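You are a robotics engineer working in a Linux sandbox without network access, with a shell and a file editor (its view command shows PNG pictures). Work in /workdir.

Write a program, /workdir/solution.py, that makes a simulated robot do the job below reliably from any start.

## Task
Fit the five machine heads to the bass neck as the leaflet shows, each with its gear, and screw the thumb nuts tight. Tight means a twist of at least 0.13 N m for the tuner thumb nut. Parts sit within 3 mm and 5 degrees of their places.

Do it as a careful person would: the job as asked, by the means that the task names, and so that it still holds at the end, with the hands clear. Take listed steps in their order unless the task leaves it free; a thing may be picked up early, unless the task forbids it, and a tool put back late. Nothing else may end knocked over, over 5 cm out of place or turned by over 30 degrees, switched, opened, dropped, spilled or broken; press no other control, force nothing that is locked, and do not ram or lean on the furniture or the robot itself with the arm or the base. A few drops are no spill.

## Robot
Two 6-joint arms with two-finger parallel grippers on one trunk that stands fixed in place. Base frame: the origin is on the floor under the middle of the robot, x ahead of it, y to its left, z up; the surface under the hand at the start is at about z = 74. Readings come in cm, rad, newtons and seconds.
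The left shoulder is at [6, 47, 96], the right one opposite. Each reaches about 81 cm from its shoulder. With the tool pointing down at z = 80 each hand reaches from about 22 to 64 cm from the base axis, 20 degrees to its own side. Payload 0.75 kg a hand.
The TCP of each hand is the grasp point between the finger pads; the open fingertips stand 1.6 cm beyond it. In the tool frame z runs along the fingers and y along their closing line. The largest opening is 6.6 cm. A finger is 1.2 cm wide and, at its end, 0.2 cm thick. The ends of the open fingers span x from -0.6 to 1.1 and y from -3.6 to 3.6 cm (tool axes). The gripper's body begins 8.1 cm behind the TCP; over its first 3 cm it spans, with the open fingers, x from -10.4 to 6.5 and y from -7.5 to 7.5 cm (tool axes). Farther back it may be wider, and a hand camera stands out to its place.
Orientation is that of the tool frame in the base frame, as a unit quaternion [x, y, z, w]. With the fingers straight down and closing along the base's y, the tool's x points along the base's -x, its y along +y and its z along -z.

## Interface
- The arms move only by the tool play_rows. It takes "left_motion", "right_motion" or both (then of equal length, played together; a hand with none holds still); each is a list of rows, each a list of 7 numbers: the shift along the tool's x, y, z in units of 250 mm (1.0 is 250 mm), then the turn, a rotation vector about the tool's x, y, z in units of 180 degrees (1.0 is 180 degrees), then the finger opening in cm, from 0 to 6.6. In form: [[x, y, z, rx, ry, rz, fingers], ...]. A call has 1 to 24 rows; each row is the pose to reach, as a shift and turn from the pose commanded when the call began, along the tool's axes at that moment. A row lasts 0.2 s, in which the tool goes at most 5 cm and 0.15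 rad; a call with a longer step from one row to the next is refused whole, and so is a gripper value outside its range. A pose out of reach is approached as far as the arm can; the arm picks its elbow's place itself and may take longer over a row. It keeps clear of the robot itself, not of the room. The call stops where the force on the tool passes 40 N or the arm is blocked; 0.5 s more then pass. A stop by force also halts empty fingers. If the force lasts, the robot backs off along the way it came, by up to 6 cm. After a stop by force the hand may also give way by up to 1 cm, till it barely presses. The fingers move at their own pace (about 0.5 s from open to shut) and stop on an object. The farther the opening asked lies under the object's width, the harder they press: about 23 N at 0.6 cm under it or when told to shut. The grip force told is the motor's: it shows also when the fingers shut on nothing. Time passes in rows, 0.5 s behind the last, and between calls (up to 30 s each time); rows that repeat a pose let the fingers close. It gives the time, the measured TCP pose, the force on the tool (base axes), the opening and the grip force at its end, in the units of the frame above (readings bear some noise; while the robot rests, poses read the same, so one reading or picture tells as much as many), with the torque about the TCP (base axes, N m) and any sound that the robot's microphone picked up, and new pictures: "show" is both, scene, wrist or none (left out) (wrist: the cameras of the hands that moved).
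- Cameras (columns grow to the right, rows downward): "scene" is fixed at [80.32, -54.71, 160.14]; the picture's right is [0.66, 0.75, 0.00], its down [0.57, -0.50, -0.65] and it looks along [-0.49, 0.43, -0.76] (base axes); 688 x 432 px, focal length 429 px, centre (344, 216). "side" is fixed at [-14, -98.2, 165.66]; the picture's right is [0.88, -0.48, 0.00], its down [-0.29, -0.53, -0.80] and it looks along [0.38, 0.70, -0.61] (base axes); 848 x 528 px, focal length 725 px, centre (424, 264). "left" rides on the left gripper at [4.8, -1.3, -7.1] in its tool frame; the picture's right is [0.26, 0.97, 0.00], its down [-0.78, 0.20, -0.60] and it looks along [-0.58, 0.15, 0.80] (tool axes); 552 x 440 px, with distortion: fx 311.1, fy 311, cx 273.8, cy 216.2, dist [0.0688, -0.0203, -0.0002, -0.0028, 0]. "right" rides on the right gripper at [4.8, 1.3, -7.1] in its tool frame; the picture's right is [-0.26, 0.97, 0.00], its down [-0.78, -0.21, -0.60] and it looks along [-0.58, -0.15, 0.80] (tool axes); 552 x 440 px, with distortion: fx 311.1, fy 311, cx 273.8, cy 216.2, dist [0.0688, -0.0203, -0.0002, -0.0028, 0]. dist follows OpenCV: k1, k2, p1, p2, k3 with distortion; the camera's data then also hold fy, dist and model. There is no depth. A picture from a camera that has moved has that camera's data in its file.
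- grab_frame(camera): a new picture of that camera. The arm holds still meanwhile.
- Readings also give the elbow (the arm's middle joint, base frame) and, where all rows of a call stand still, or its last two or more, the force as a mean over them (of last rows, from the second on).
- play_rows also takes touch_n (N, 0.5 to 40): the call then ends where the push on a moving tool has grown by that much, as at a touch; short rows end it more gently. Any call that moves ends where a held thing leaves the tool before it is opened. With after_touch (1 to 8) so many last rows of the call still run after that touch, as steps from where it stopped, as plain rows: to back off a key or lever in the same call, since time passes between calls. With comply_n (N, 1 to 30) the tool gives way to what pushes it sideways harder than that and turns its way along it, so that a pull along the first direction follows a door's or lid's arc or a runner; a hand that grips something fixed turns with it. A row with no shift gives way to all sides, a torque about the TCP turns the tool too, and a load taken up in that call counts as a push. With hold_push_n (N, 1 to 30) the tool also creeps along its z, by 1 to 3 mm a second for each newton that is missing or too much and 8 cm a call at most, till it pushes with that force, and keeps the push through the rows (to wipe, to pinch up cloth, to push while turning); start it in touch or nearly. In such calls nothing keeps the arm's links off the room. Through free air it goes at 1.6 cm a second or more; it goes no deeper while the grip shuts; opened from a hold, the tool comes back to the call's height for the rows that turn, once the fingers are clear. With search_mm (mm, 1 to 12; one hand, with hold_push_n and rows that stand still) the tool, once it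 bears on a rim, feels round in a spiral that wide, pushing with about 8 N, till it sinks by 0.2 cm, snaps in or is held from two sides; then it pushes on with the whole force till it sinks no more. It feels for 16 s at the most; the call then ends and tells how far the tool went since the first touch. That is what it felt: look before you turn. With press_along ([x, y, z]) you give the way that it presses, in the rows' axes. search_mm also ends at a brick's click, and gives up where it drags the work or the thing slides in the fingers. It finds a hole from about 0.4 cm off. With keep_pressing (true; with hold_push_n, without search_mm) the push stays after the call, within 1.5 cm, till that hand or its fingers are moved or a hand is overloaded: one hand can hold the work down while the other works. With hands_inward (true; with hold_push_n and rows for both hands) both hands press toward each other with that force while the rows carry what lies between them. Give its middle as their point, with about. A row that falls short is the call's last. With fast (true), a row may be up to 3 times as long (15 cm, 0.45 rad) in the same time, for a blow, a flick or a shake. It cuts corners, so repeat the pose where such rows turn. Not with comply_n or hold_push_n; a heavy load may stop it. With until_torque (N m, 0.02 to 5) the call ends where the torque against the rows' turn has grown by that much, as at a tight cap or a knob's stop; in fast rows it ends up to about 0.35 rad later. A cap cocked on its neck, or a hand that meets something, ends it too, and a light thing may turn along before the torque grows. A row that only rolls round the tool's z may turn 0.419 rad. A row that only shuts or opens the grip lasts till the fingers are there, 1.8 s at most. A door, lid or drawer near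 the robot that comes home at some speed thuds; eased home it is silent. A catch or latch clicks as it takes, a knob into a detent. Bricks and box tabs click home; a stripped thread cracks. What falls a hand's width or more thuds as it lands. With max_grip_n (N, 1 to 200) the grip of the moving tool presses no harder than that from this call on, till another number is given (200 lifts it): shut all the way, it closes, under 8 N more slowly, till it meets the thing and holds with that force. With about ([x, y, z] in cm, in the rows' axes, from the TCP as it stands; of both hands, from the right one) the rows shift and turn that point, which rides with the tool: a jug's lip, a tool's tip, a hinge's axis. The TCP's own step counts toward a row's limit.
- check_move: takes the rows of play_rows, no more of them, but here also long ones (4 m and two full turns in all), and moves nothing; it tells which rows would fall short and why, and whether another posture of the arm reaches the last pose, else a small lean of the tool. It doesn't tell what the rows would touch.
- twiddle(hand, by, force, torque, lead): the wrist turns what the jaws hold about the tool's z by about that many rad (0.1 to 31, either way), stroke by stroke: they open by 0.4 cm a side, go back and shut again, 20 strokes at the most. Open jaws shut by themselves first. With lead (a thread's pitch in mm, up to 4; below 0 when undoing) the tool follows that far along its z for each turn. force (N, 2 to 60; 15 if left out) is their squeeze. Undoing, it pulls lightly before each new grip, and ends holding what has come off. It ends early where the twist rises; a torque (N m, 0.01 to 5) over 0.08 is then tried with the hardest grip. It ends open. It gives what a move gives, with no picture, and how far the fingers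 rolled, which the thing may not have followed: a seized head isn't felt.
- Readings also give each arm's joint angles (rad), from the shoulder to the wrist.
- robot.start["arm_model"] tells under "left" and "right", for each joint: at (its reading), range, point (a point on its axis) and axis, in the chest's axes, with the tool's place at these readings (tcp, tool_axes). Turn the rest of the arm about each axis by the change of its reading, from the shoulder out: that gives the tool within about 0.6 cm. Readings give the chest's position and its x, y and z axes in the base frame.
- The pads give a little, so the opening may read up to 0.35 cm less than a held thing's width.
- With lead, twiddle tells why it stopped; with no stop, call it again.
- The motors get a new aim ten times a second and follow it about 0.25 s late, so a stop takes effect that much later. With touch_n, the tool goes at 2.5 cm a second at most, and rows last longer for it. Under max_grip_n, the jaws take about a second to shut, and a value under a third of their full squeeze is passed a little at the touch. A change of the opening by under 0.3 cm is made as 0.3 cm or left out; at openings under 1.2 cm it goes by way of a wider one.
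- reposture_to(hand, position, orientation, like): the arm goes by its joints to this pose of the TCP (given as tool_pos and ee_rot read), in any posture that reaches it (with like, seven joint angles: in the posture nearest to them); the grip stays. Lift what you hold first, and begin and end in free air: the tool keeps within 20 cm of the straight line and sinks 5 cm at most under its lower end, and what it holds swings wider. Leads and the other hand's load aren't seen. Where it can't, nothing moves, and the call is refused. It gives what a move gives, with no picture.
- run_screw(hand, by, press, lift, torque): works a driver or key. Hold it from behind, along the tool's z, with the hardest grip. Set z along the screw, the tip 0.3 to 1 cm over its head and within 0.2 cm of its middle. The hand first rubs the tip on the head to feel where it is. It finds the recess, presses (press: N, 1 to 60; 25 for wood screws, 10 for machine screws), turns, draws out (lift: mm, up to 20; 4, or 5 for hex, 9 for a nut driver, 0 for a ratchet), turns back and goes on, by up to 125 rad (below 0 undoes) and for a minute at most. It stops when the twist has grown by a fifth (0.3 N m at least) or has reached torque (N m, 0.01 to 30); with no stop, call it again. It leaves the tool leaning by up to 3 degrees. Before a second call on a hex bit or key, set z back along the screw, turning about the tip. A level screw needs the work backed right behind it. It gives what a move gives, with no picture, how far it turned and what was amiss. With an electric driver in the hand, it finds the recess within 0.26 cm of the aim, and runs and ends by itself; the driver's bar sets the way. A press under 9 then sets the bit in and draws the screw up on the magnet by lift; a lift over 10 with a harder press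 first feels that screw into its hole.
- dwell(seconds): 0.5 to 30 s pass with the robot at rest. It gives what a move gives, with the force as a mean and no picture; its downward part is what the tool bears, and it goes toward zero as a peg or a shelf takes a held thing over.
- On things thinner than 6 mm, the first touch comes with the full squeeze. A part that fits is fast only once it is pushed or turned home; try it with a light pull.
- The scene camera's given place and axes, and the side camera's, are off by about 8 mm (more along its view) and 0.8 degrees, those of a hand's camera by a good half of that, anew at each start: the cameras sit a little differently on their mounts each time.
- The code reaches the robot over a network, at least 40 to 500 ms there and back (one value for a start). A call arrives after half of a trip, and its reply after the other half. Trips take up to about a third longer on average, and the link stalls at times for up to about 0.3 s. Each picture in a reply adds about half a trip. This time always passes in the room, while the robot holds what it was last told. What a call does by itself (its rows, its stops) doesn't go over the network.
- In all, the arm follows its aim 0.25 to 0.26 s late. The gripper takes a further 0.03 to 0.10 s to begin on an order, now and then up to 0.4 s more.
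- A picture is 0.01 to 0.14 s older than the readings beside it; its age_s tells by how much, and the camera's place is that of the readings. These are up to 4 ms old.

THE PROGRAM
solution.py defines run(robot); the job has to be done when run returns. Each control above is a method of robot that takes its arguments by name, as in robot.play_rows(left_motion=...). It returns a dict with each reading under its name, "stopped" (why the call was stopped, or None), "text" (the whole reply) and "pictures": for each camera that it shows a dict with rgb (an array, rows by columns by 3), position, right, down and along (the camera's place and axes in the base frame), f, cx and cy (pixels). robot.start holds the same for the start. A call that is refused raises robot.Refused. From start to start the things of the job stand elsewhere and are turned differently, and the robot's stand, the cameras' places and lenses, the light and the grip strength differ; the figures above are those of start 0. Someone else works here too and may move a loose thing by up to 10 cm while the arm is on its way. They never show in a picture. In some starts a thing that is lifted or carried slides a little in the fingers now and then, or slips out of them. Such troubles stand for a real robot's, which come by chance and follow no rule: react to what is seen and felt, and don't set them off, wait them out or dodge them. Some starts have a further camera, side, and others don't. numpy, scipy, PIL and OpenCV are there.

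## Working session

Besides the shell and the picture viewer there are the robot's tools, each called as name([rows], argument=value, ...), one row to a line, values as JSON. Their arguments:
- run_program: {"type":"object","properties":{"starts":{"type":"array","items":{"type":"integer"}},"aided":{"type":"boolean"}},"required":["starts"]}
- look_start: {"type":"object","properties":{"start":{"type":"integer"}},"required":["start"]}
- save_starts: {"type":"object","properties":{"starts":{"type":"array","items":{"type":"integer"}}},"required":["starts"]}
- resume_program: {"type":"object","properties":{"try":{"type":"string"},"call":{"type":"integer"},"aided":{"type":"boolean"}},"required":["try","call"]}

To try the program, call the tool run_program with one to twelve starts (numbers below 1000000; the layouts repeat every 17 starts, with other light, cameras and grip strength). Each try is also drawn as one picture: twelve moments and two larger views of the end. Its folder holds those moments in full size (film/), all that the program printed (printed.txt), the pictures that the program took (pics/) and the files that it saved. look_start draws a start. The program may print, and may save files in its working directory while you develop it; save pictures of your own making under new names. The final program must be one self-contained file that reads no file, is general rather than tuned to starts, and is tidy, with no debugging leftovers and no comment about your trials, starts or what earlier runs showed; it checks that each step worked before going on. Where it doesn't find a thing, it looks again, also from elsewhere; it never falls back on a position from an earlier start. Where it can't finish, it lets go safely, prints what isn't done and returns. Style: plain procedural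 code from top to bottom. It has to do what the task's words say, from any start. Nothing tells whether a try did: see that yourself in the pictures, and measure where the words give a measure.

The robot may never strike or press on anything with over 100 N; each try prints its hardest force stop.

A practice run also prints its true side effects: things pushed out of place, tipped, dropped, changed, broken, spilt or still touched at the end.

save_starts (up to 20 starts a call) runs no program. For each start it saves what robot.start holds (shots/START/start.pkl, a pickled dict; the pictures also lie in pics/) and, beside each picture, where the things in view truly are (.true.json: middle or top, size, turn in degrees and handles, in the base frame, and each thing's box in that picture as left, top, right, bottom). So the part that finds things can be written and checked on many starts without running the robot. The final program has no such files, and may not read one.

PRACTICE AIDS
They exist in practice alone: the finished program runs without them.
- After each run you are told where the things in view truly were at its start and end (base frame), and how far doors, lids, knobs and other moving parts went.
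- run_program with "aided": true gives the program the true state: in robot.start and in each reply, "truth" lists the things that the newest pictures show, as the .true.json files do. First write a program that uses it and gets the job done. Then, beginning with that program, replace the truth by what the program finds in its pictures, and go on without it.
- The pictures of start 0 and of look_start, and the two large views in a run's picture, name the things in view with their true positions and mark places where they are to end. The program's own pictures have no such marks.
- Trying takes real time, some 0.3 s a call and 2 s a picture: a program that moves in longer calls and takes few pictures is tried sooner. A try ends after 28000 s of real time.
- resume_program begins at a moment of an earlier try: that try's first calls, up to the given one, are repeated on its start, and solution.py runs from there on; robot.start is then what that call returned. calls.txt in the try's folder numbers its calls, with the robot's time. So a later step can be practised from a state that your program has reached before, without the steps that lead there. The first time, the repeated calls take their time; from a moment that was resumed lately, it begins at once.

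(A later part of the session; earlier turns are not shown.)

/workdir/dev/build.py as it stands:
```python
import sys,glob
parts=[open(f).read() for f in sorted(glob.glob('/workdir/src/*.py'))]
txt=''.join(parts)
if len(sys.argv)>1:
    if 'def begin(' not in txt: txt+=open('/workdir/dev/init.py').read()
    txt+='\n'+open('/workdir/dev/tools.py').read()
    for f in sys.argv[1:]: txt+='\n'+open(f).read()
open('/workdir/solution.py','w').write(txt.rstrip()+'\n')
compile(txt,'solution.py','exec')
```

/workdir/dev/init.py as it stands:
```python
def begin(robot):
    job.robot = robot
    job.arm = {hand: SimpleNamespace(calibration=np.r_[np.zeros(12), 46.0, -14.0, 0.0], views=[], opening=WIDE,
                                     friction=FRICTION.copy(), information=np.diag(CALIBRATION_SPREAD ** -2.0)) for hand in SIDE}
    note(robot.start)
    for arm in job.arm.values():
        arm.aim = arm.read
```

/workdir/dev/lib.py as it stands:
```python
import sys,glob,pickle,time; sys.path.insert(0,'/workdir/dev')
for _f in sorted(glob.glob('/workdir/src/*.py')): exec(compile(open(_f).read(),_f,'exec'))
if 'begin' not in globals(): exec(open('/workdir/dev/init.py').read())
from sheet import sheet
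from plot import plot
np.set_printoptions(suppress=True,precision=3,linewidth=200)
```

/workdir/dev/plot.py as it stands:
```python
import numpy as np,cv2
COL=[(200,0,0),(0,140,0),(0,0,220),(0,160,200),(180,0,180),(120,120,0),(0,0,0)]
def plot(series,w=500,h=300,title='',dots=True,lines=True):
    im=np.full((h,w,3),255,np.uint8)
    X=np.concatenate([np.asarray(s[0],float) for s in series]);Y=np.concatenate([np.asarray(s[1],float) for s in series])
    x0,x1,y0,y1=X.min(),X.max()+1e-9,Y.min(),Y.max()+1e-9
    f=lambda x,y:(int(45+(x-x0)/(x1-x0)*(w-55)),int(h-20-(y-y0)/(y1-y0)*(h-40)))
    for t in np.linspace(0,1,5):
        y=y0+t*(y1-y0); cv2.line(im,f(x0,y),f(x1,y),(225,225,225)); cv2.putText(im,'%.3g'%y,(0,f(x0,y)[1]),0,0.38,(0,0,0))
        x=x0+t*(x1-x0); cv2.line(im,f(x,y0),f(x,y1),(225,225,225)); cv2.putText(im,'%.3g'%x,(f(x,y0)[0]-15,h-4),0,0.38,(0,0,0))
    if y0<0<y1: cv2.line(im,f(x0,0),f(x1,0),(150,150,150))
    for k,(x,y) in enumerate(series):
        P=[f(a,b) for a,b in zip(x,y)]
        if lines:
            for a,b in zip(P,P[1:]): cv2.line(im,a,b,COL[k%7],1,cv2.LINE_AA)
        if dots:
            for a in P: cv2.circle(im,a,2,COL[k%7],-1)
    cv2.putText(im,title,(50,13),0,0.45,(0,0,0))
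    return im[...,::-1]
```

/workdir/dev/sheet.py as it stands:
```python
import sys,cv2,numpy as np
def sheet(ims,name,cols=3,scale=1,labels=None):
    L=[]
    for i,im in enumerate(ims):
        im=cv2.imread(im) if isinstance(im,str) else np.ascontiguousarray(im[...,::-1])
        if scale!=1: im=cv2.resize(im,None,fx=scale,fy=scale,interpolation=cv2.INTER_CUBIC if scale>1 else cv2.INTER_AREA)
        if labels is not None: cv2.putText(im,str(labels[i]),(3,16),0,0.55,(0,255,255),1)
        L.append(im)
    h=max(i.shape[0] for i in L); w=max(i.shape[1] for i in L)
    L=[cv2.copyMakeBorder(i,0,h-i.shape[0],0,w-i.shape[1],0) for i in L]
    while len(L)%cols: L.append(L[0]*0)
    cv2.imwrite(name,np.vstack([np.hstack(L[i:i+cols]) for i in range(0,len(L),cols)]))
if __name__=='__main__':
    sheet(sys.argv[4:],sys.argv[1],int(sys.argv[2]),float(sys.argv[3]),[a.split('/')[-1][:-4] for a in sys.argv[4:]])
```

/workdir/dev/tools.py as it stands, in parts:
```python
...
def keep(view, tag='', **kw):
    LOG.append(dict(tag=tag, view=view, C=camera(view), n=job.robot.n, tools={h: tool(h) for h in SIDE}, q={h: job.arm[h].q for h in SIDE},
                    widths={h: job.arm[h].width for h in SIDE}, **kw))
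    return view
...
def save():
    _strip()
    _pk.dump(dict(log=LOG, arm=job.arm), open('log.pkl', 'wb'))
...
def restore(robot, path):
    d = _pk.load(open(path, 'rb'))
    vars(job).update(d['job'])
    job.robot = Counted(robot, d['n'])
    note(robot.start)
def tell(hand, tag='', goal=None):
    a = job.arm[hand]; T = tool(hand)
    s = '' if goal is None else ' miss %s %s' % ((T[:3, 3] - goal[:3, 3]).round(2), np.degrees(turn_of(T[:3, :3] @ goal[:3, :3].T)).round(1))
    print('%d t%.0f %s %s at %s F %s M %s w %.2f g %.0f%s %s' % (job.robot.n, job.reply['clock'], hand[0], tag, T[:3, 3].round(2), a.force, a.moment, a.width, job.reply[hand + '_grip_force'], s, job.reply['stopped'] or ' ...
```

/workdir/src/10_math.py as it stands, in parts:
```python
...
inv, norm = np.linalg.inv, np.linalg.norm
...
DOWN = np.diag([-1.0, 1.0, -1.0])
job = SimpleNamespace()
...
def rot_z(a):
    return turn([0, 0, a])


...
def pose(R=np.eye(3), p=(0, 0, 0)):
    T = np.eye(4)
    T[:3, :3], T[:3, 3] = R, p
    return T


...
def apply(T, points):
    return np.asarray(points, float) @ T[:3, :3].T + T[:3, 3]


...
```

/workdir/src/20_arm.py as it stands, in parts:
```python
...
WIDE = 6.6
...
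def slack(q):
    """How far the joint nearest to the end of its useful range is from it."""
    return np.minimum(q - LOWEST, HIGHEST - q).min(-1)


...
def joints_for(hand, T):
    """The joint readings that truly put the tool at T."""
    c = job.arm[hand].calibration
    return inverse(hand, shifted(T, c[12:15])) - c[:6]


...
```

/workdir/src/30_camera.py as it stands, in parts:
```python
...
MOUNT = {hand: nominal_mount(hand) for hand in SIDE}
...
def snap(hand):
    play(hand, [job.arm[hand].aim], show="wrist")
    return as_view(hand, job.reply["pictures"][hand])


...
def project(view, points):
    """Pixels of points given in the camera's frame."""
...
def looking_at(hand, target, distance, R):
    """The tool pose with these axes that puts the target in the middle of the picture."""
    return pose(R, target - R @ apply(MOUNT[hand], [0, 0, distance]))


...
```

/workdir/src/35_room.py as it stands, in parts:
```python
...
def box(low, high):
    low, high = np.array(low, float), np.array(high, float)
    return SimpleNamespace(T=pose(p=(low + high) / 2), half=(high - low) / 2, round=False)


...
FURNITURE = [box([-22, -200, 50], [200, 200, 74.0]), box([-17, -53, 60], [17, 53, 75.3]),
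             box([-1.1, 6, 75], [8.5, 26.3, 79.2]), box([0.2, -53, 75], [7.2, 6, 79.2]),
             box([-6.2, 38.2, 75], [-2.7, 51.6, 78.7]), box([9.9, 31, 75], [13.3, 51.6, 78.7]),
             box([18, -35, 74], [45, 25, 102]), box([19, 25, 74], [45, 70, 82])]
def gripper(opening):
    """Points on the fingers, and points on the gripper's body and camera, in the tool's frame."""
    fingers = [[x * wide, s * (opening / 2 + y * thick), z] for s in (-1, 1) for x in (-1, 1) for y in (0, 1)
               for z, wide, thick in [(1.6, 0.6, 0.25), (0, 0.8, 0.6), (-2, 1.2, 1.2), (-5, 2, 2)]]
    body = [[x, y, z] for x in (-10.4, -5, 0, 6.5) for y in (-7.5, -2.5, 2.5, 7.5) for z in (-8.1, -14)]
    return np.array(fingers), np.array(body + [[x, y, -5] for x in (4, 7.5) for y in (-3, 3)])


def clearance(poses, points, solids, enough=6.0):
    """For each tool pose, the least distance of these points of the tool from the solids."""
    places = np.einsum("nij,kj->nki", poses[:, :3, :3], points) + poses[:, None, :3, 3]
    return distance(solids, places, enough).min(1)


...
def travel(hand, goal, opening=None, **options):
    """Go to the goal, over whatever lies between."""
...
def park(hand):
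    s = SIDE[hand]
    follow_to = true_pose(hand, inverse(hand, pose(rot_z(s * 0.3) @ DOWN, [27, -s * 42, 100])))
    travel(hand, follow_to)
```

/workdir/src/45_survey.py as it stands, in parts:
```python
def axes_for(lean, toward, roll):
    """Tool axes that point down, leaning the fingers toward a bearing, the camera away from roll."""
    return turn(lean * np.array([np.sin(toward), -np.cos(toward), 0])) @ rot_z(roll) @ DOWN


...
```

run_program(starts=[3,9])

```text
start 3: the program ran to its end; ended at 139 s after 64 calls; force stops 0; side effects: none; picture: runs/008_start3/film.png
truly, at the start (base frame, cm): machine head middle [60.0, 33.4, 75.1], turned -103.0 degrees; tuner gear middle [41.9, -26.0, 76.4], turned -90.0 degrees; machine head middle [57.4, 18.2, 77.9], turned -90.0 degrees; tuner gear middle [41.9, -31.6, 76.4], turned -90.0 degrees; machine head middle [57.4, 11.0, 77.9], turned -90.0 degrees; tuner gear middle [41.9, -37.2, 76.4], turned -90.0 degrees; machine head middle [39.3, 35.9, 75.2], turned 49.0 degrees; tuner gear middle [41.9, -42.8, 76.4], turned -90.0 degrees; machine head middle [35.9, -10.2, 76.5], turned -151.0 degrees; tuner gear middle [41.9, -48.4, 76.4], turned -90.0 degrees; tuner thumb nut middle [59.7, -29.1, 75.8], turned -138.0 degrees; tuner thumb nut middle [47.6, -28.2, 75.8], turned 107.0 degrees; tuner thumb nut middle [42.2, -17.8, 75.8], turned -64.0 degrees; tuner thumb nut middle [35.7, -45.7, 75.8], turned 98.0 degrees; tuner thumb nut middle [29.5, -39.0, 74.5], turned 41.0 degrees; neck work board middle [48.1, -22.5, 76.3], turned -90.0 degrees
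truly, at the end (base frame, cm): machine head middle [60.0, 33.4, 75.1], turned -103.0 degrees; tuner gear middle [41.9, -26.0, 76.4], turned -90.0 degrees; machine head middle [57.4, 18.2, 77.9], turned -90.0 degrees; tuner gear middle [41.9, -31.6, 76.4], turned -90.0 degrees; machine head middle [57.4, 11.0, 77.9], turned -90.0 degrees; tuner gear middle [41.9, -37.2, 76.4], turned -90.0 degrees; machine head middle [39.3, 35.9, 75.2], turned 49.0 degrees; tuner gear middle [41.9, -42.8, 76.4], turned -90.0 degrees; machine head middle [35.9, -10.2, 76.5], turned -151.0 degrees; tuner gear middle [41.9, -48.4, 76.4], turned -90.0 degrees; tuner thumb nut middle [59.7, -29.1, 75.8], turned -138.0 degrees; tuner thumb nut middle [47.6, -28.2, 75.8], turned 107.0 degrees; tuner thumb nut middle [42.2, -17.8, 75.8], turned -64.0 degrees; tuner thumb nut middle [35.7, -45.7, 75.8], turned 98.0 degrees; tuner thumb nut middle [29.5, -39.0, 74.5], turned 41.0 degrees; neck work board middle [48.1, -22.5, 76.3], turned -90.0 degrees
/workdir/runs/008_start3 True
5 t9 r found at [-4.56 17.81 91.64] F [1.5 1.6 2.7] M [-0.15  0.   -0.05] w 6.61 g 0 
[  0.073  -0.002  -0.001   0.016   0.005  -0.011   0.001   0.022  -0.027   0.      0.001  -0.     44.704 -19.595  -0.097]
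[ -0.003  -0.004   0.004   0.016   0.005  -0.085  -0.296   0.089  -0.165   0.001   0.005  -0.001  48.142 -22.586   0.037] 
 sd [0.001 0.001 0.001 0.    0.    0.009 0.046 0.016 0.018 0.001 0.005 0.007 0.041 0.044 0.059] 
 res [0.22, 0.12, 0.26, 0.21, 0.1, 0.13, 0.1, 0.07, 0.11, 0.13, 0.14] [7, 11, 11, 10, 10, 10, 11, 10, 9, 10, 10] 19.00325870513916
30 t64 l found at [-11.03  29.37  94.6 ] F [-8.2 11.5 -2.8] M [-0.15  0.03 -0.09] w 6.61 g 0 
[ -0.006  -0.001  -0.001   0.04   -0.002   0.001  -0.      0.008  -0.011   0.     -0.001  -0.     48.305 -22.99   -0.039]
[ -0.017  -0.007  -0.003   0.04    0.001  -0.009  -0.115  -0.045   0.195   0.002   0.002   0.002  48.804 -22.786   0.256] 
 sd [0.    0.001 0.001 0.    0.001 0.009 0.047 0.016 0.023 0.001 0.005 0.007 0.023 0.016 0.047] 
 res [0.27, 0.32, 0.39, 0.17, 0.19, 0.15, 0.59, 0.33, 0.26, 0.17, 0.13, 0.16, 0.15] [6, 5, 4, 4, 6, 9, 6, 6, 2, 10, 9, 7, 9] 28.558690786361694
checkpoint cal call 64 clock 138.5

start 9: the program ran to its end; ended at 119 s after 53 calls; force stops 0; side effects: none; picture: runs/008_start9/film.png
truly, at the start (base frame, cm): machine head middle [62.2, 44.7, 75.2], turned 29.0 degrees; tuner gear middle [41.9, -16.0, 76.4], turned -90.0 degrees; machine head middle [57.4, 28.2, 77.9], turned -90.0 degrees; tuner gear middle [41.9, -21.6, 76.4], turned -90.0 degrees; machine head middle [57.4, 21.0, 77.9], turned -90.0 degrees; tuner gear middle [41.9, -27.2, 76.4], turned -90.0 degrees; machine head middle [44.0, 46.0, 75.2], turned 58.0 degrees; tuner gear middle [41.9, -32.8, 76.4], turned -90.0 degrees; machine head middle [40.8, 21.9, 76.5], turned -149.0 degrees; tuner gear middle [41.9, -38.4, 76.4], turned -90.0 degrees; tuner thumb nut middle [59.9, -5.3, 75.8], turned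 -117.0 degrees; tuner thumb nut middle [43.1, -10.2, 75.8], turned -81.0 degrees; tuner thumb nut middle [41.3, -2.0, 75.8], turned 147.0 degrees; tuner thumb nut middle [56.3, -27.4, 75.8], turned -75.0 degrees; tuner thumb nut middle [37.8, -45.0, 75.8], turned 66.0 degrees; neck work board middle [48.1, -12.5, 76.3], turned -90.0 degrees
truly, at the end (base frame, cm): machine head middle [62.2, 44.7, 75.2], turned 29.0 degrees; tuner gear middle [41.9, -16.0, 76.4], turned -90.0 degrees; machine head middle [57.4, 28.2, 77.9], turned -90.0 degrees; tuner gear middle [41.9, -21.6, 76.4], turned -90.0 degrees; machine head middle [57.4, 21.0, 77.9], turned -90.0 degrees; tuner gear middle [41.9, -27.2, 76.4], turned -90.0 degrees; machine head middle [44.0, 46.0, 75.2], turned 58.0 degrees; tuner gear middle [41.9, -32.8, 76.4], turned -90.0 degrees; machine head middle [40.8, 21.9, 76.5], turned -149.0 degrees; tuner gear middle [41.9, -38.4, 76.4], turned -90.0 degrees; tuner thumb nut middle [59.9, -5.3, 75.8], turned -117.0 degrees; tuner thumb nut middle [43.1, -10.2, 75.8], turned -81.0 degrees; tuner thumb nut middle [41.3, -2.0, 75.8], turned 147.0 degrees; tuner thumb nut middle [56.3, -27.4, 75.8], turned -75.0 degrees; tuner thumb nut middle [37.8, -45.0, 75.8], turned 66.0 degrees; neck work board middle [48.1, -12.5, 76.3], turned -90.0 degrees
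/workdir/runs/008_start9 True
3 t5 r found at [-11.23  12.34  95.97] F [-2.9 -3.6  0.4] M [-0.08  0.06 -0.09] w 6.61 g 0 
[ -0.023  -0.009  -0.005   0.059   0.009   0.005   0.008   0.101  -0.133   0.001   0.001   0.001  49.1   -12.797  -0.465]
[ -0.012  -0.012   0.002   0.047   0.007   0.015   0.284   0.166  -1.18    0.001   0.007   0.006  48.196 -12.473   0.419] 
 sd [0.001 0.002 0.001 0.    0.001 0.009 0.054 0.029 0.03  0.001 0.005 0.007 0.067 0.059 0.084] 
 res [0.11, 0.16, 0.11, 0.14, 0.27, 0.12, 0.19, 0.34, 0.12, 0.15, 0.27] [8, 11, 10, 9, 10, 9, 9, 11, 10, 8, 9] 13.889305591583252
27 t51 l found at [-11.19  19.03  94.63] F [-6.3 10.6 -2.5] M [-0.13  0.03 -0.1 ] w 6.61 g 0 
[  0.026  -0.     -0.001  -0.013  -0.015  -0.004  -0.     -0.014   0.017  -0.     -0.      0.     48.182 -13.389   0.061]
[ -0.003   0.006  -0.001   0.     -0.013  -0.031  -0.103  -0.235  -0.198  -0.009  -0.001   0.001  48.741 -12.671  -0.286] 
 sd [0.    0.001 0.001 0.    0.    0.009 0.048 0.015 0.022 0.    0.005 0.007 0.024 0.016 0.046] 
 res [0.15, 0.16, 0.37, 0.19, 0.13, 0.29, 0.34, 0.33, 0.23, 0.26, 0.12, 0.27, 0.17] [8, 10, 6, 9, 10, 8, 6, 9, 4, 9, 5, 6, 8] 25.267245054244995
checkpoint cal call 53 clock 119.1
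```

```bash
cd /workdir && cat > exp/e2.py <<'E'
def tour(hand, target, n, tag, dist=(11,14), seed=0, room=2.0, extra=()):
    rnd=np.random.default_rng(seed); ch=[]
    for _ in range(6000):
        T=looking_at(hand,np.array(target,float),rnd.uniform(*dist),axes_for(*rnd.uniform([0,-np.pi,-np.pi],[0.9,np.pi,np.pi])))
        if slack(joints_for(hand,T))>0.03 and clearance(T[None],np.vstack(gripper(WIDE)),FURNITURE+list(extra))[0]>room:
            ch.append(T)
        if len(ch)>150: break
    d=np.array([(T@MOUNT[hand])[:3,2] for T in ch]); pick=[int(np.argmin(d[:,2]))]
    while len(pick)<n: pick.append(int(np.argmax(norm(d[:,None]-d[pick],axis=2).min(1))))
    todo=[ch[k] for k in pick]
    while todo:
        k=int(np.argmin([abs(joints_for(hand,T)-job.arm[hand].q).max() for T in todo]))
        T=todo.pop(k); travel(hand,T,rest=2); tell(hand,tag,T); keep(snap(hand),tag)
def run(robot):
    restore(robot,'/workdir/runs/008_start3/cp_cal.pkl')
    try:
        tour('left',[9.6,34.0,79],12,'rack',extra=[box([4,31,75],[14,45,80.5])],room=1.5)
        tour('left',[-12.2,12.3,76.7],14,'lie',extra=[box([-16,8,75],[-8,16,78.5])],room=1.2)
        park('left')
        tour('right',[-6.2,-14.7,76.4],5,'gear',room=3)
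        tour('right',[-12.4,-23.2,75.8],5,'nut',room=2.5)
        # gripper seen by the other hand
        G=pose(rot_z(0)@DOWN,[-18,22,96])
        for roll in (0,1.57,-1.57,2.6):
            G=pose(rot_z(roll)@DOWN,[-18,18,94])
            travel('right',G,3.0); tell('right','G',G)
            for d,h in ((13,0),(27,7)):
                R=Rotation.align_vectors([[0,-1,-0.15],[0,0,-1]],[MOUNT['left'][:3,2],-MOUNT['left'][:3,1]],[10,1])[0].as_matrix()
                T=looking_at('left',G[:3,3]+[0,0,h],d+4,R)
                print('slack',slack(joints_for('left',T)))
                travel('left',T,rest=2); tell('left','look',T); keep(snap('left'),'grip')
    finally:
        save()
E
python3 - <<'E'
exec(open('/workdir/dev/lib.py').read())
d=pickle.load(open('runs/008_start3/cp_cal.pkl','rb')); vars(job).update(d['job'])
for up in (1,-1):
  for dd,h in ((13,0),(27,7)):
    R=Rotation.align_vectors([[0,-1,-0.15],[0,0,up]],[MOUNT['left'][:3,2],-MOUNT['left'][:3,1]],[10,1])[0].as_matrix()
    T=looking_at('left',np.array([-18,18,94+h]),dd+4,R); print(up,T.round(2),joints_for('left',T))
print(joints_for('right',pose(DOWN,[-18,18,94])))
E
```

```text
1 [[ -0.26  -0.97  -0.   -18.03]
 [  0.47  -0.12  -0.88  26.27]
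 [  0.85  -0.22   0.48  95.34]
 [  0.     0.     0.     1.  ]] [0.827 0.758 2.015 2.435 1.786 0.014]
1 [[ -0.26  -0.97  -0.   -18.03]
 [  0.47  -0.12  -0.88  40.14]
 [  0.85  -0.22   0.48 104.24]
 [  0.     0.     0.     1.  ]] [0.473 0.343 2.395 2.138 1.862 0.136]
-1 [[  0.26   0.97   0.   -17.97]
 [  0.68  -0.18  -0.71  26.33]
 [ -0.69   0.18  -0.7   94.92]
 [  0.     0.     0.     1.  ]] [ 0.883  0.222  1.877  0.901  0.61  -1.63 ]
-1 [[  0.26   0.97   0.   -17.97]
 [  0.68  -0.18  -0.71  40.2 ]
 [ -0.69   0.18  -0.7  103.81]
 [  0.     0.     0.     1.  ]] [ 0.57  -0.177  2.047  0.784  0.977 -1.641]
[ 1.056  0.491  1.27  -0.016  1.375  1.138]
```

```bash
cd /workdir && sed -i 's/\[\[0,-1,-0.15\],\[0,0,-1\]\]/[[0,-1,-0.05],[0,0,1]]/; s/G=pose(rot_z(roll)@DOWN,\[-18,18,94\])/G=pose(rot_z(roll)@DOWN,[-20,14,100])/; s/for d,h in ((13,0),(27,7)):/for d,h in ((11,1),(27,7)):/' exp/e2.py && python3 dev/build.py exp/e2.py
```

```text
(no output)
```

resume_program(try="008_start3", call=64)

```text
start 3: the program ran to its end; ended at 359 s after 104 calls; force stops 0; side effects: none; picture: runs/009_start3/film.png
truly, at the start (base frame, cm): machine head middle [60.0, 33.4, 75.1], turned -103.0 degrees; tuner gear middle [41.9, -26.0, 76.4], turned -90.0 degrees; machine head middle [57.4, 18.2, 77.9], turned -90.0 degrees; tuner gear middle [41.9, -31.6, 76.4], turned -90.0 degrees; machine head middle [57.4, 11.0, 77.9], turned -90.0 degrees; tuner gear middle [41.9, -37.2, 76.4], turned -90.0 degrees; machine head middle [39.3, 35.9, 75.2], turned 49.0 degrees; tuner gear middle [41.9, -42.8, 76.4], turned -90.0 degrees; machine head middle [35.9, -10.2, 76.5], turned -151.0 degrees; tuner gear middle [41.9, -48.4, 76.4], turned -90.0 degrees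; tuner thumb nut middle [59.7, -29.1, 75.8], turned -138.0 degrees; tuner thumb nut middle [47.6, -28.2, 75.8], turned 107.0 degrees; tuner thumb nut middle [42.2, -17.8, 75.8], turned -64.0 degrees; tuner thumb nut middle [35.7, -45.7, 75.8], turned 98.0 degrees; tuner thumb nut middle [29.5, -39.0, 74.5], turned 41.0 degrees; neck work board middle [48.1, -22.5, 76.3], turned -90.0 degrees
truly, at the end (base frame, cm): machine head middle [60.0, 33.4, 75.1], turned -103.0 degrees; tuner gear middle [41.9, -26.0, 76.4], turned -90.0 degrees; machine head middle [57.4, 18.2, 77.9], turned -90.0 degrees; tuner gear middle [41.9, -31.6, 76.4], turned -90.0 degrees; machine head middle [57.4, 11.0, 77.9], turned -90.0 degrees; tuner gear middle [41.9, -37.2, 76.4], turned -90.0 degrees; machine head middle [39.3, 35.9, 75.2], turned 49.0 degrees; tuner gear middle [41.9, -42.8, 76.4], turned -90.0 degrees; machine head middle [35.6, -10.3, 76.5], turned -150.0 degrees; tuner gear middle [41.9, -48.4, 76.4], turned -90.0 degrees; tuner thumb nut middle [59.7, -29.1, 75.8], turned -138.0 degrees; tuner thumb nut middle [47.6, -28.2, 75.8], turned 107.0 degrees; tuner thumb nut middle [42.2, -17.8, 75.8], turned -64.0 degrees; tuner thumb nut middle [35.7, -45.7, 75.8], turned 98.0 degrees; tuner thumb nut middle [29.5, -39.0, 74.5], turned 41.0 degrees; neck work board middle [48.1, -22.5, 76.3], turned -90.0 degrees
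.  -0.2] 
134 t278 r nut at [-14.5  -20.35  79.93] F [ 6.   2.2 -5. ] M [ 0.01  0.1  -0.17] w 6.61 g 0 miss [0.3  0.1  0.29] [ 0.3 -1.2  0.5] 
136 t282 r nut at [-12.46 -22.84  80.6 ] F [-5.7  2.6  3.4] M [-0.03  0.12  0.02] w 6.61 g 0 miss [-0.09  0.2  -0.24] [0.1 0.2 0. ] 
138 t288 r nut at [-15.62 -25.12  79.9 ] F [ 6.2 -1.  -4.8] M [ 0.04  0.08 -0.13] w 6.61 g 0 miss [ 0.05 -0.05  0.31] [-0.1 -0.4  0.5] 
140 t292 r nut at [-11.32 -26.28  79.34] F [-6.7  1.6  1.4] M [ 0.04 -0.1  -0.11] w 6.61 g 0 miss [-0.13 -0.16 -0.37] [-0.1  0.8 -0.1] 
143 t303 r nut at [ -9.17 -22.71  79.61] F [-5.9 -1.6  1.1] M [-0.05 -0.1   0.17] w 6.61 g 0 miss [-0.11  0.15 -0.13] [ 0.2  0.5 -0.2] 
146 t311 r G at [-20.15  13.77  99.93] F [-0.1 -1.9 -3.7] M [ 0.18  0.04 -0.11] w 3.00 g 0 miss [-0.15 -0.23 -0.07] [-0.9 -1.   0.2] 
slack 0.292350573286436
148 t318 l look at [-19.86  20.42 100.55] F [-3.4  6.1  4.9] M [ 0.23 -0.13  0.03] w 6.61 g 0 miss [ 0.17  0.06 -0.95] [ 0.9  0.3 -0.3] 
slack 0.3037654166138233
150 t321 l look at [-20.05  36.55 108.66] F [ 4.5 -4.4 -5. ] M [ 0.15 -0.09  0.19] w 6.61 g 0 miss [-0.02  0.21  0.43] [-0.5 -0.4  0.2] 
152 t326 r G at [-19.69  14.13  99.3 ] F [-4.3 -4.7 -1.2] M [-0.09  0.1  -0.07] w 3.00 g 0 miss [ 0.31  0.13 -0.7 ] [-0.6  0.1 -0.5] 
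slack 0.292350573286436
153 t328 l look at [-20.13  19.98 100.81] F [-2.8  7.7  4.8] M [-0.1   0.08 -0.17] w 6.61 g 0 miss [-0.11 -0.38 -0.7 ] [0.5 0.4 0.3] 
slack 0.3037654166138233
155 t330 l look at [-19.8   36.71 108.78] F [ 5.  -6.2 -5.4] M [ 0.15 -0.06  0.23] w 6.61 g 0 miss [0.22 0.37 0.55] [-0.9 -0.3 -0. ] 
158 t338 r G at [-20.36  13.7  100.03] F [ 4.2  6.4 -1. ] M [ 0.08 -0.09  0.08] w 3.00 g 0 miss [-0.36 -0.3   0.03] [-0.6  0.3  0.1] 
slack 0.292350573286436
159 t340 l look at [-20.17  20.16 100.87] F [-4.3  7.1  4.3] M [-0.13  0.07 -0.19] w 6.61 g 0 miss [-0.14 -0.2  -0.63] [1.  0.4 0. ] 
slack 0.3037654166138233
161 t344 l look at [-20.22  36.58 108.5 ] F [ 4.8 -5.1 -4.6] M [ 0.13 -0.06  0.18] w 6.61 g 0 miss [-0.19  0.23  0.27] [-0.7 -0.3 -0.1] 
164 t353 r G at [-19.65  14.37  99.83] F [-5.7 -9.  -2.5] M [ 0.12 -0.03 -0.09] w 3.00 g 0 miss [ 0.35  0.37 -0.17] [ 0.2 -0.1 -0. ] 
slack 0.292350573286436
165 t355 l look at [-19.79  20.22 100.74] F [-3.   7.2  4.3] M [-0.09  0.02 -0.19] w 6.61 g 0 miss [ 0.24 -0.14 -0.76] [0.7 0.3 0.4] 
slack 0.3037654166138233
167 t358 l look at [-20.05  36.59 108.88] F [ 4.4 -5.4 -5.9] M [ 0.11 -0.07  0.22] w 6.61 g 0 miss [-0.03  0.25  0.65] [-0.8 -0.6 -0.2]
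```

```bash
cd /workdir && python3 - <<'E'
exec(open('/workdir/dev/lib.py').read())
L=pickle.load(open('runs/009_start3/log.pkl','rb'))['log']
g=[e for e in L if e['tag']=='grip']
sheet([e['view'].rgb for e in g],'v/a.png',4,0.9)
g=[e for e in L if e['tag'] in('lie',)]
sheet([e['view'].rgb[60:380,110:440] for e in g],'v/b.png',5,1,labels=[e['n'] for e in g])
E
grep -n " lie " runs/009_start3/printed.txt | cut -c1-200
```

```text
13:91 t189 l lie at [-10.72  11.52  81.53] F [-9.  11.8  1.2] M [ 0.06 -0.05  0.11] w 6.61 g 0 miss [-0.07 -0.16 -0.24] [ 0.6 -0.4 -0.5] 
14:93 t192 l lie at [-11.46  11.64  81.98] F [ 12.8 -18.7  -4.2] M [0.07 0.2  0.1 ] w 6.61 g 0 miss [0.25 0.22 0.03] [ 0.1 -0.3  0.6] 
15:95 t194 l lie at [-11.99  12.21  82.06] F [ 10.1 -15.2  -4.6] M [0.15 0.06 0.02] w 6.61 g 0 miss [0.23 0.13 0.07] [-0.2  0.2  0.2] 
16:98 t204 l lie at [-13.37  15.71  80.91] F [ 2.  -7.2 -3.4] M [-0.18  0.17  0.05] w 6.61 g 0 miss [ 0.04 -0.1   0.59] [-0.3 -0.9  0.1] 
17:100 t207 l lie at [-12.03  15.75  79.94] F [-1.6 -0.3 -5. ] M [ 0.08 -0.02  0.15] w 6.61 g 0 miss [-0.03  0.11 -0.37] [0.  0.4 0.2] 
18:102 t210 l lie at [-11.98  15.01  80.81] F [-3.2 12.8  2.5] M [-0.17  0.09  0.03] w 6.61 g 0 miss [-0.01  0.02 -0.23] [ 0.6 -0.1 -0.2] 
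19:104 t212 l lie at [-11.6   15.51  80.51] F [-7.9 16.4  2.8] M [-0.07 -0.06 -0.03] w 6.61 g 0 miss [-0.01  0.05 -0.16] [-0.1  0.7  0.4] 
20:106 t215 l lie at [-10.87  15.86  80.39] F [  7.7 -16.4  -5.2] M [0.11 0.05 0.12] w 6.61 g 0 miss [ 0.24 -0.03  0.24] [-0.4 -0.6 -0.2] 
21:108 t218 l lie at [-11.53  14.42  81.06] F [-8.7 19.3  1.2] M [-0.17  0.1   0.07] w 6.61 g 0 miss [-0.45 -0.08 -0.24] [ 0.6 -0.  -0.4] 
22:110 t221 l lie at [-11.56  13.37  81.92] F [  7.8 -17.8  -4.8] M [0.01 0.12 0.23] w 6.61 g 0 miss [ 0.02 -0.1   0.06] [-0.1  0.  -0.2] 
23:112 t223 l lie at [-12.42  13.05  81.42] F [-5.2 18.6  3.2] M [-0.02  0.07 -0.1 ] w 6.61 g 0 miss [ 0.04  0.1  -0.09] [0.1 0.  0.5] 
24:114 t226 l lie at [-9.41 14.65 80.91] F [-1.7  2.6 -3.9] M [-0.03 -0.11  0.11] w 6.61 g 0 miss [ 0.34 -0.07  0.36] [-0.8  0.2 -0.2] 
25:116 t229 l lie at [-10.39  16.15  79.67] F [-0.2 -0.5  2.7] M [ 0.07  0.03 -0.05] w 6.61 g 0 miss [-0.23  0.2  -0.4 ] [ 0.6  0.  -0.3] 
26:118 t234 l lie at [-11.19  11.77  81.91] F [-8.7 19.6  1.2] M [-0.2   0.08  0.11] w 6.61 g 0 miss [-0.06 -0.15  0.01] [0.5 0.1 0.3] 
```

View /workdir/v/a.png

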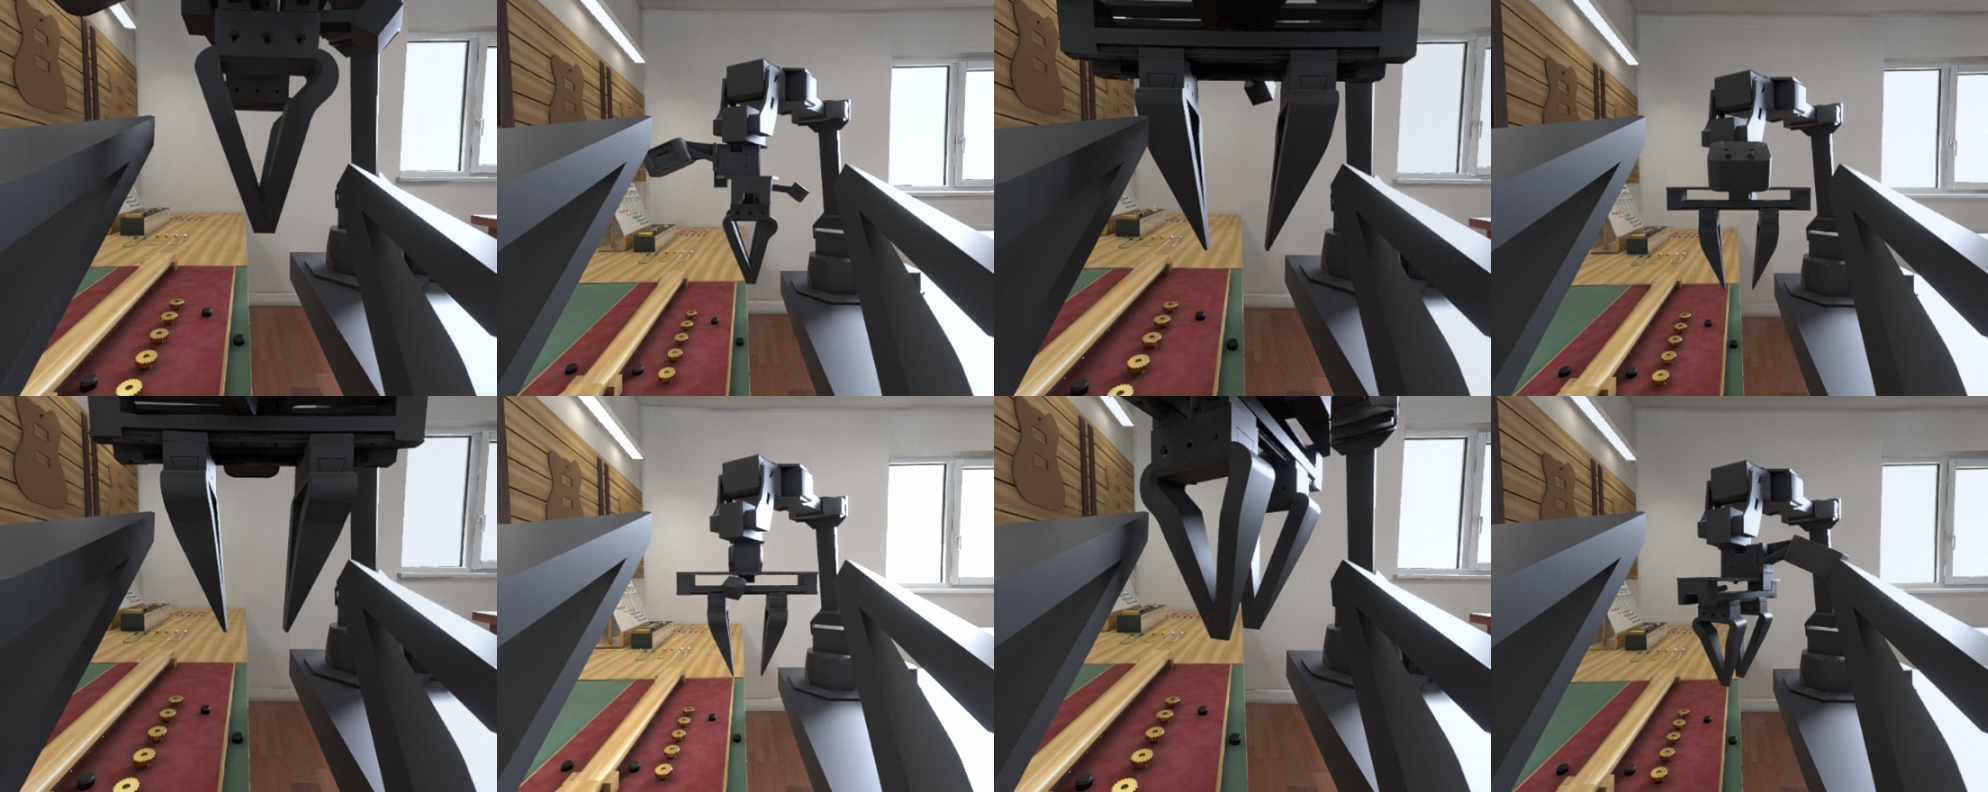

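View /workdir/v/b.png

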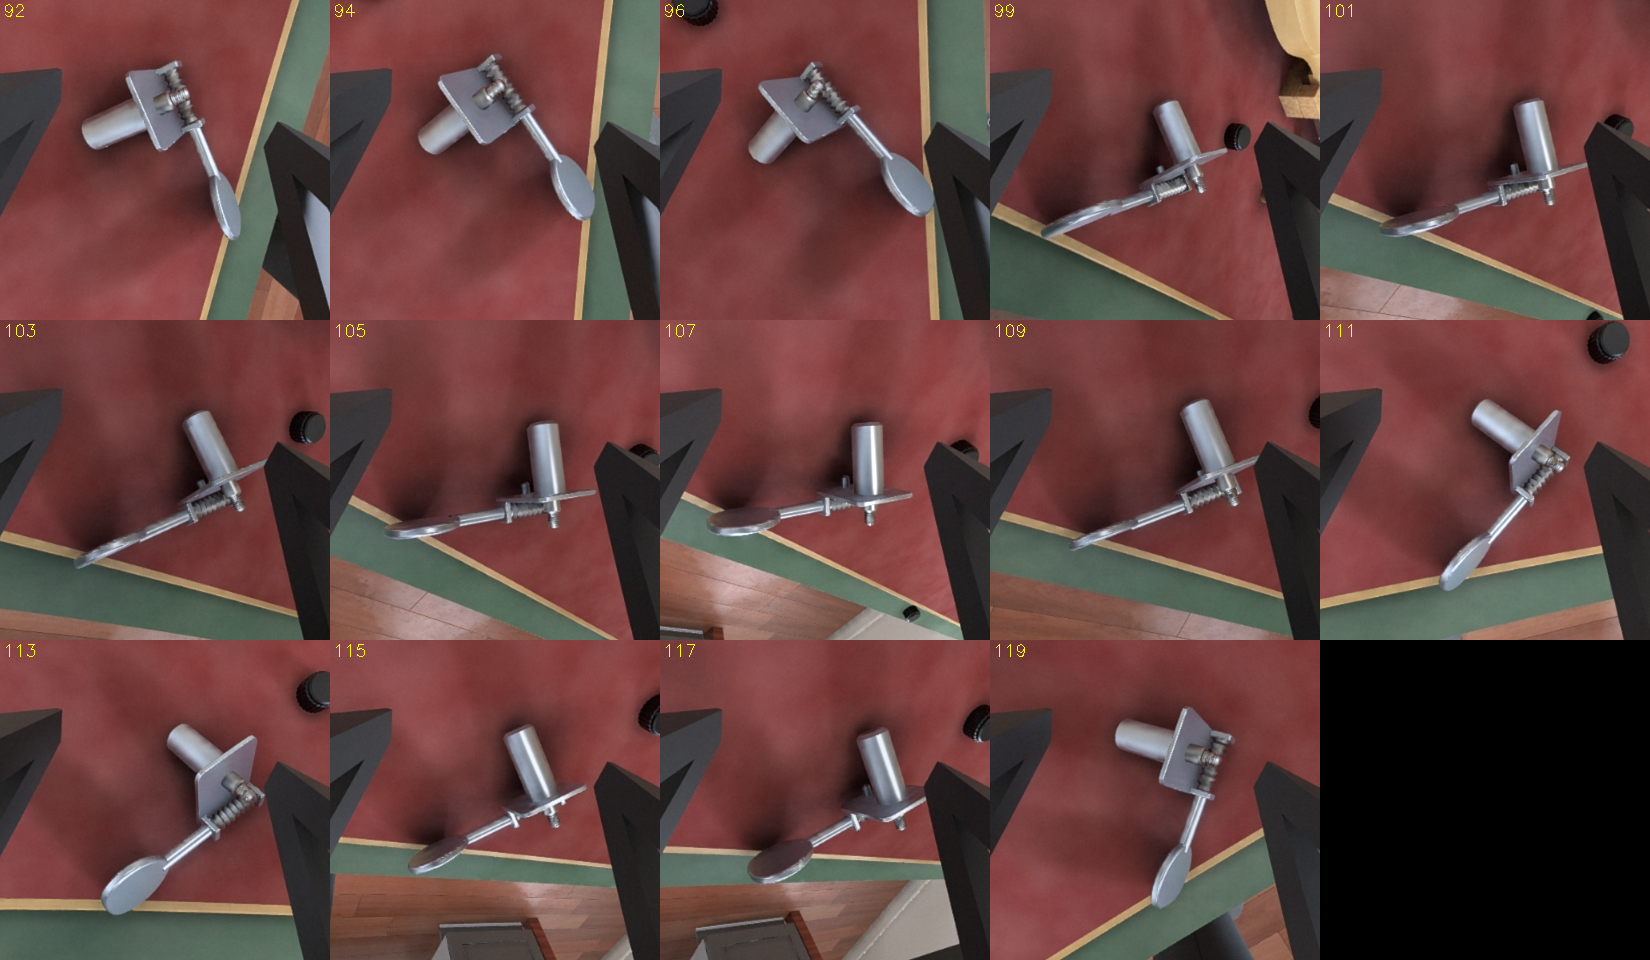

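```bash
cd /workdir && cat > dev/rect.py <<'E'
def rectify(view,C,T,u,v,ur,vr,off=(0,0,0),res=40,grid=1.0,gain=1.0):
    """picture on the plane through off spanned by u,v of frame T"""
    a=np.arange(ur[0],ur[1],1/res); b=np.arange(vr[0],vr[1],1/res)
    P=np.array(off,float)+a[None,:,None]*np.array(u,float)+b[:,None,None]*np.array(v,float)
    px=project(view,apply(inv(C)@T,P.reshape(-1,3))).reshape(len(b),len(a),2).astype(np.float32)
    im=cv2.remap(view.rgb,px[...,0],px[...,1],cv2.INTER_CUBIC)
    im=(255*(im/255.)**(1/gain)).astype(np.uint8)
    if grid:
        ov=im.copy()
        for x in np.arange(np.ceil(ur[0]/grid)*grid,ur[1],grid):
            X=int(round((x-ur[0])*res)); cv2.line(ov,(X,0),(X,len(b)),(0,255,0) if abs(x)>1e-6 else (255,0,0)); cv2.putText(im,'%g'%x,(X+2,len(b)-4),0,0.4,(255,255,0)); cv2.putText(ov,'%g'%x,(X+2,len(b)-4),0,0.4,(255,255,0))
        for y in np.arange(np.ceil(vr[0]/grid)*grid,vr[1],grid):
            Y=int(round((y-vr[0])*res)); cv2.line(ov,(0,Y),(len(a),Y),(0,255,0) if abs(y)>1e-6 else (255,0,0)); cv2.putText(im,'%g'%y,(2,Y-2),0,0.4,(255,255,0)); cv2.putText(ov,'%g'%y,(2,Y-2),0,0.4,(255,255,0))
        im=cv2.addWeighted(im,0.65,ov,0.35,0)
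    return im
E
echo "exec(open('/workdir/dev/rect.py').read())" >> dev/lib.py
python3 - <<'E'
exec(open('/workdir/dev/lib.py').read())
L=pickle.load(open('runs/009_start3/log.pkl','rb'))['log']
g=[e for e in L if e['tag']=='grip']
for e in g: print(apply(inv(e['tools']['right']),e['C'][:3,3]))
R=lambda k,*a,**kw: rectify(g[k]['view'],g[k]['C'],g[k]['tools']['right'],*a,gain=1.6,**kw)
sheet([R(0,[1,0,0],[0,0,1],(-4,4),(-9,3),off=(0,1.6,0),res=60),R(2,[0,1,0],[0,0,1],(-5,5),(-9,3),off=(-0.6,0,0),res=60),R(4,[0,1,0],[0,0,1],(-5,5),(-9,3),off=(0.6,0,0),res=60)],'v/a.png',3)
sheet([R(1,[1,0,0],[0,0,1],(-14,10),(-27,3),res=26,grid=2),R(3,[0,1,0],[0,0,1],(-10,10),(-27,3),res=26,grid=2),R(5,[0,1,0],[0,0,1],(-10,10),(-27,3),res=26,grid=2)],'v/b.png',3)
E
```

```text
[-0.559 14.987 -0.99 ]
[-0.543 31.024 -9.036]
[-14.243   0.497  -1.952]
[-30.912   0.284  -9.835]
[14.842  0.408 -1.331]
[31.206  0.405 -8.8  ]
[ -7.396 -12.188  -1.131]
[-16.051 -26.152  -8.946]
```

View /workdir/v/a.png

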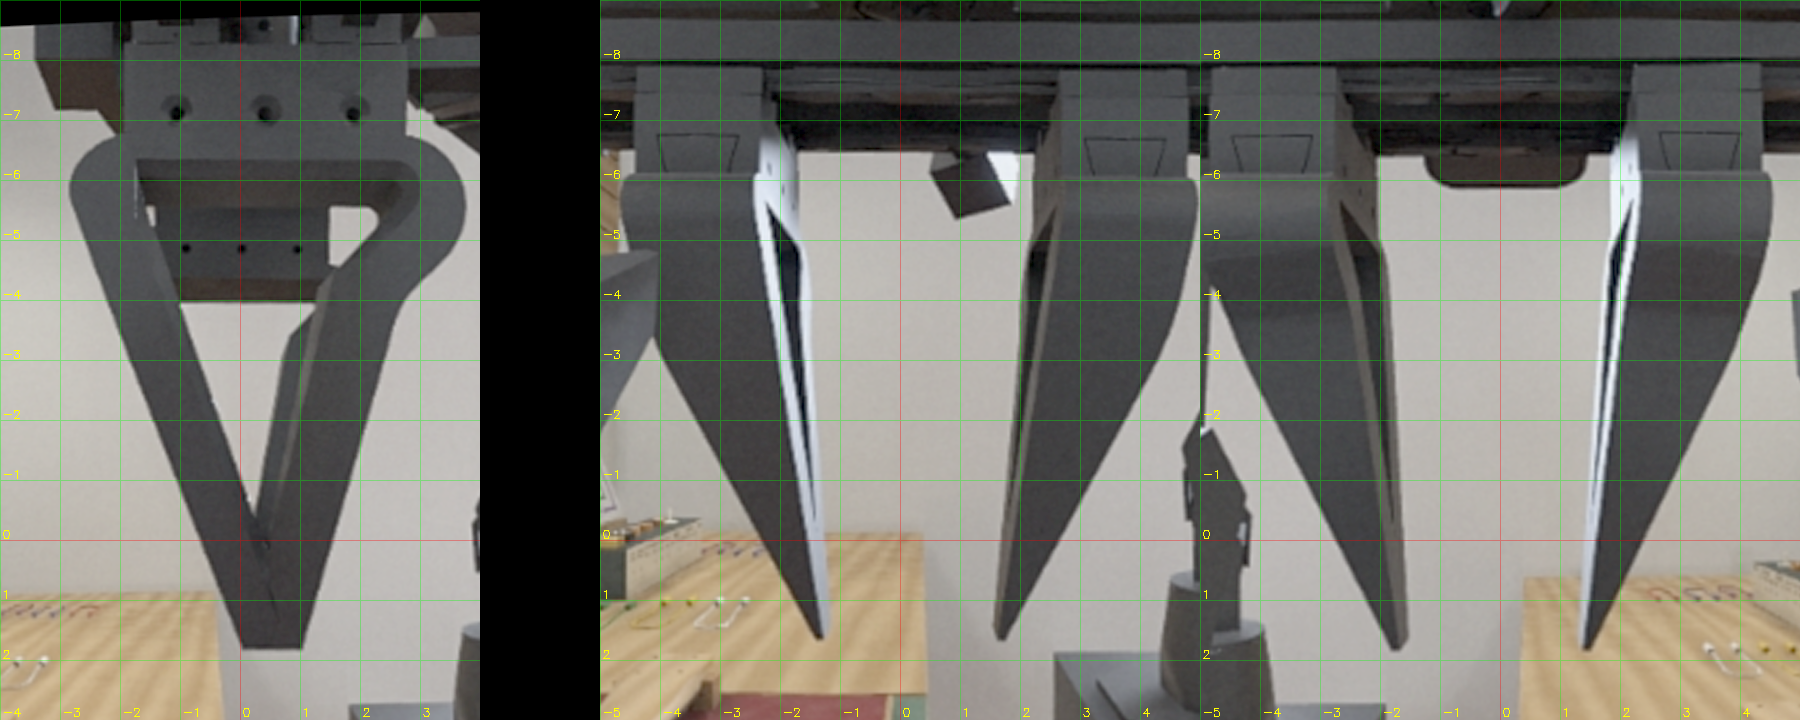

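View /workdir/v/b.png

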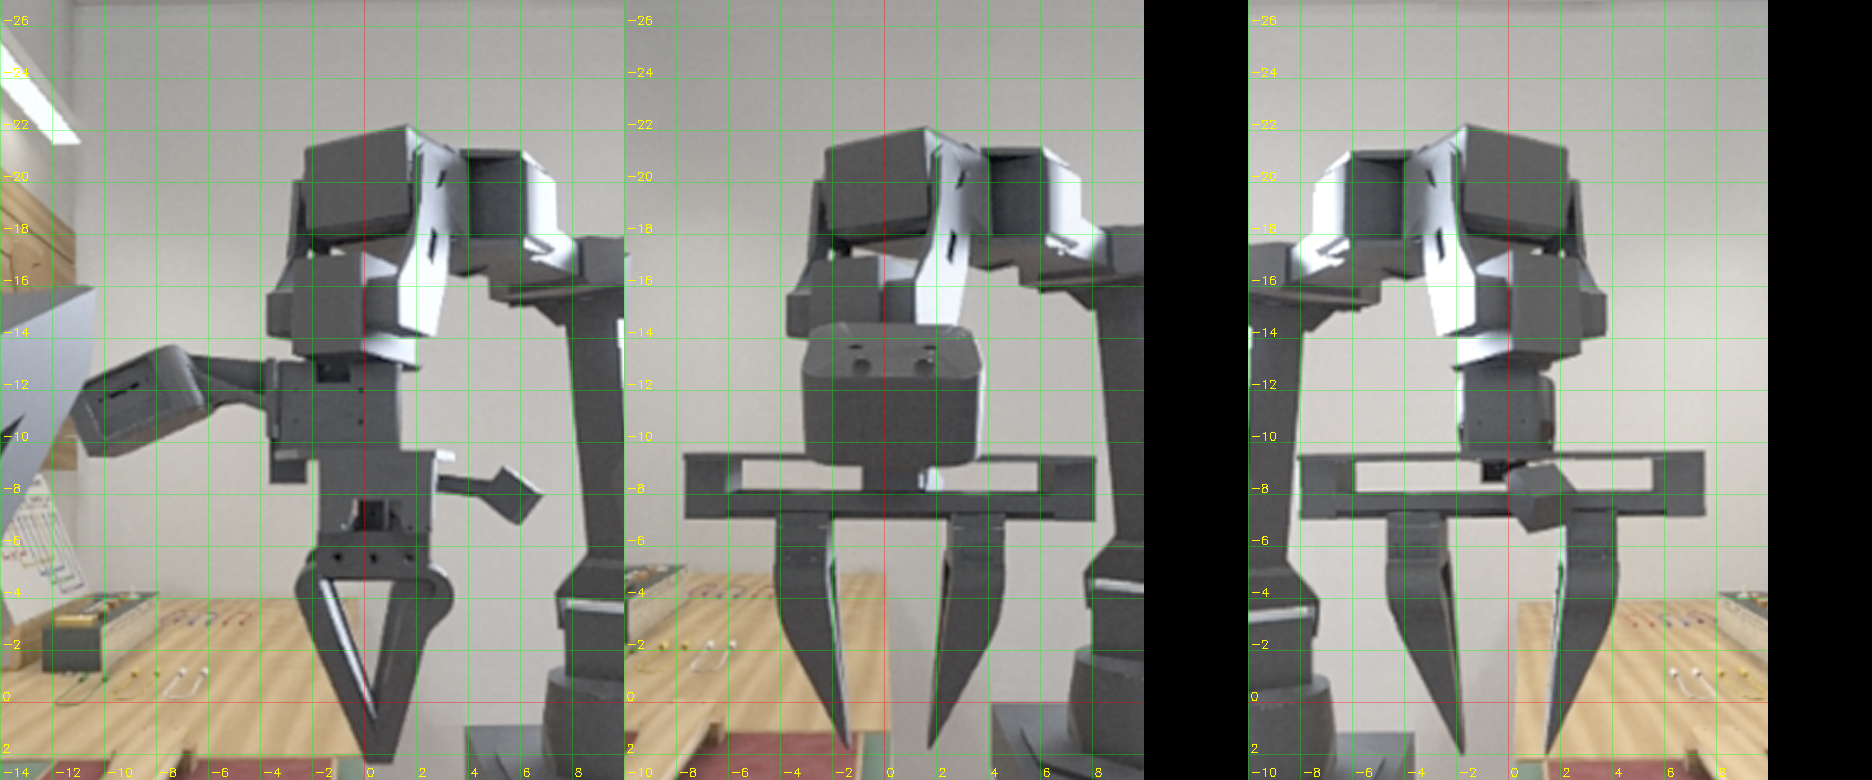

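```bash
cd /workdir && python3 - <<'E'
exec(open('/workdir/dev/lib.py').read())
L=pickle.load(open('runs/009_start3/log.pkl','rb'))['log']
g=[e for e in L if e['tag']=='rack']
ims=[]
for e in g:
    p=project(e['view'],apply(inv(e['C']),[[11.6,34.4,79.3]]))[0].astype(int)
    ims.append(e['view'].rgb[p[1]-65:p[1]+65,p[0]-75:p[0]+75])
sheet(ims,'v/a.png',4,3,labels=[e['n'] for e in g])
g=[e for e in L if e['tag'] in('gear','nut')]
sheet([e['view'].rgb[216-55:216+55,274-55:274+55] for e in g],'v/b.png',5,3,labels=[e['n'] for e in g])
E
```

```text
(no output)
```

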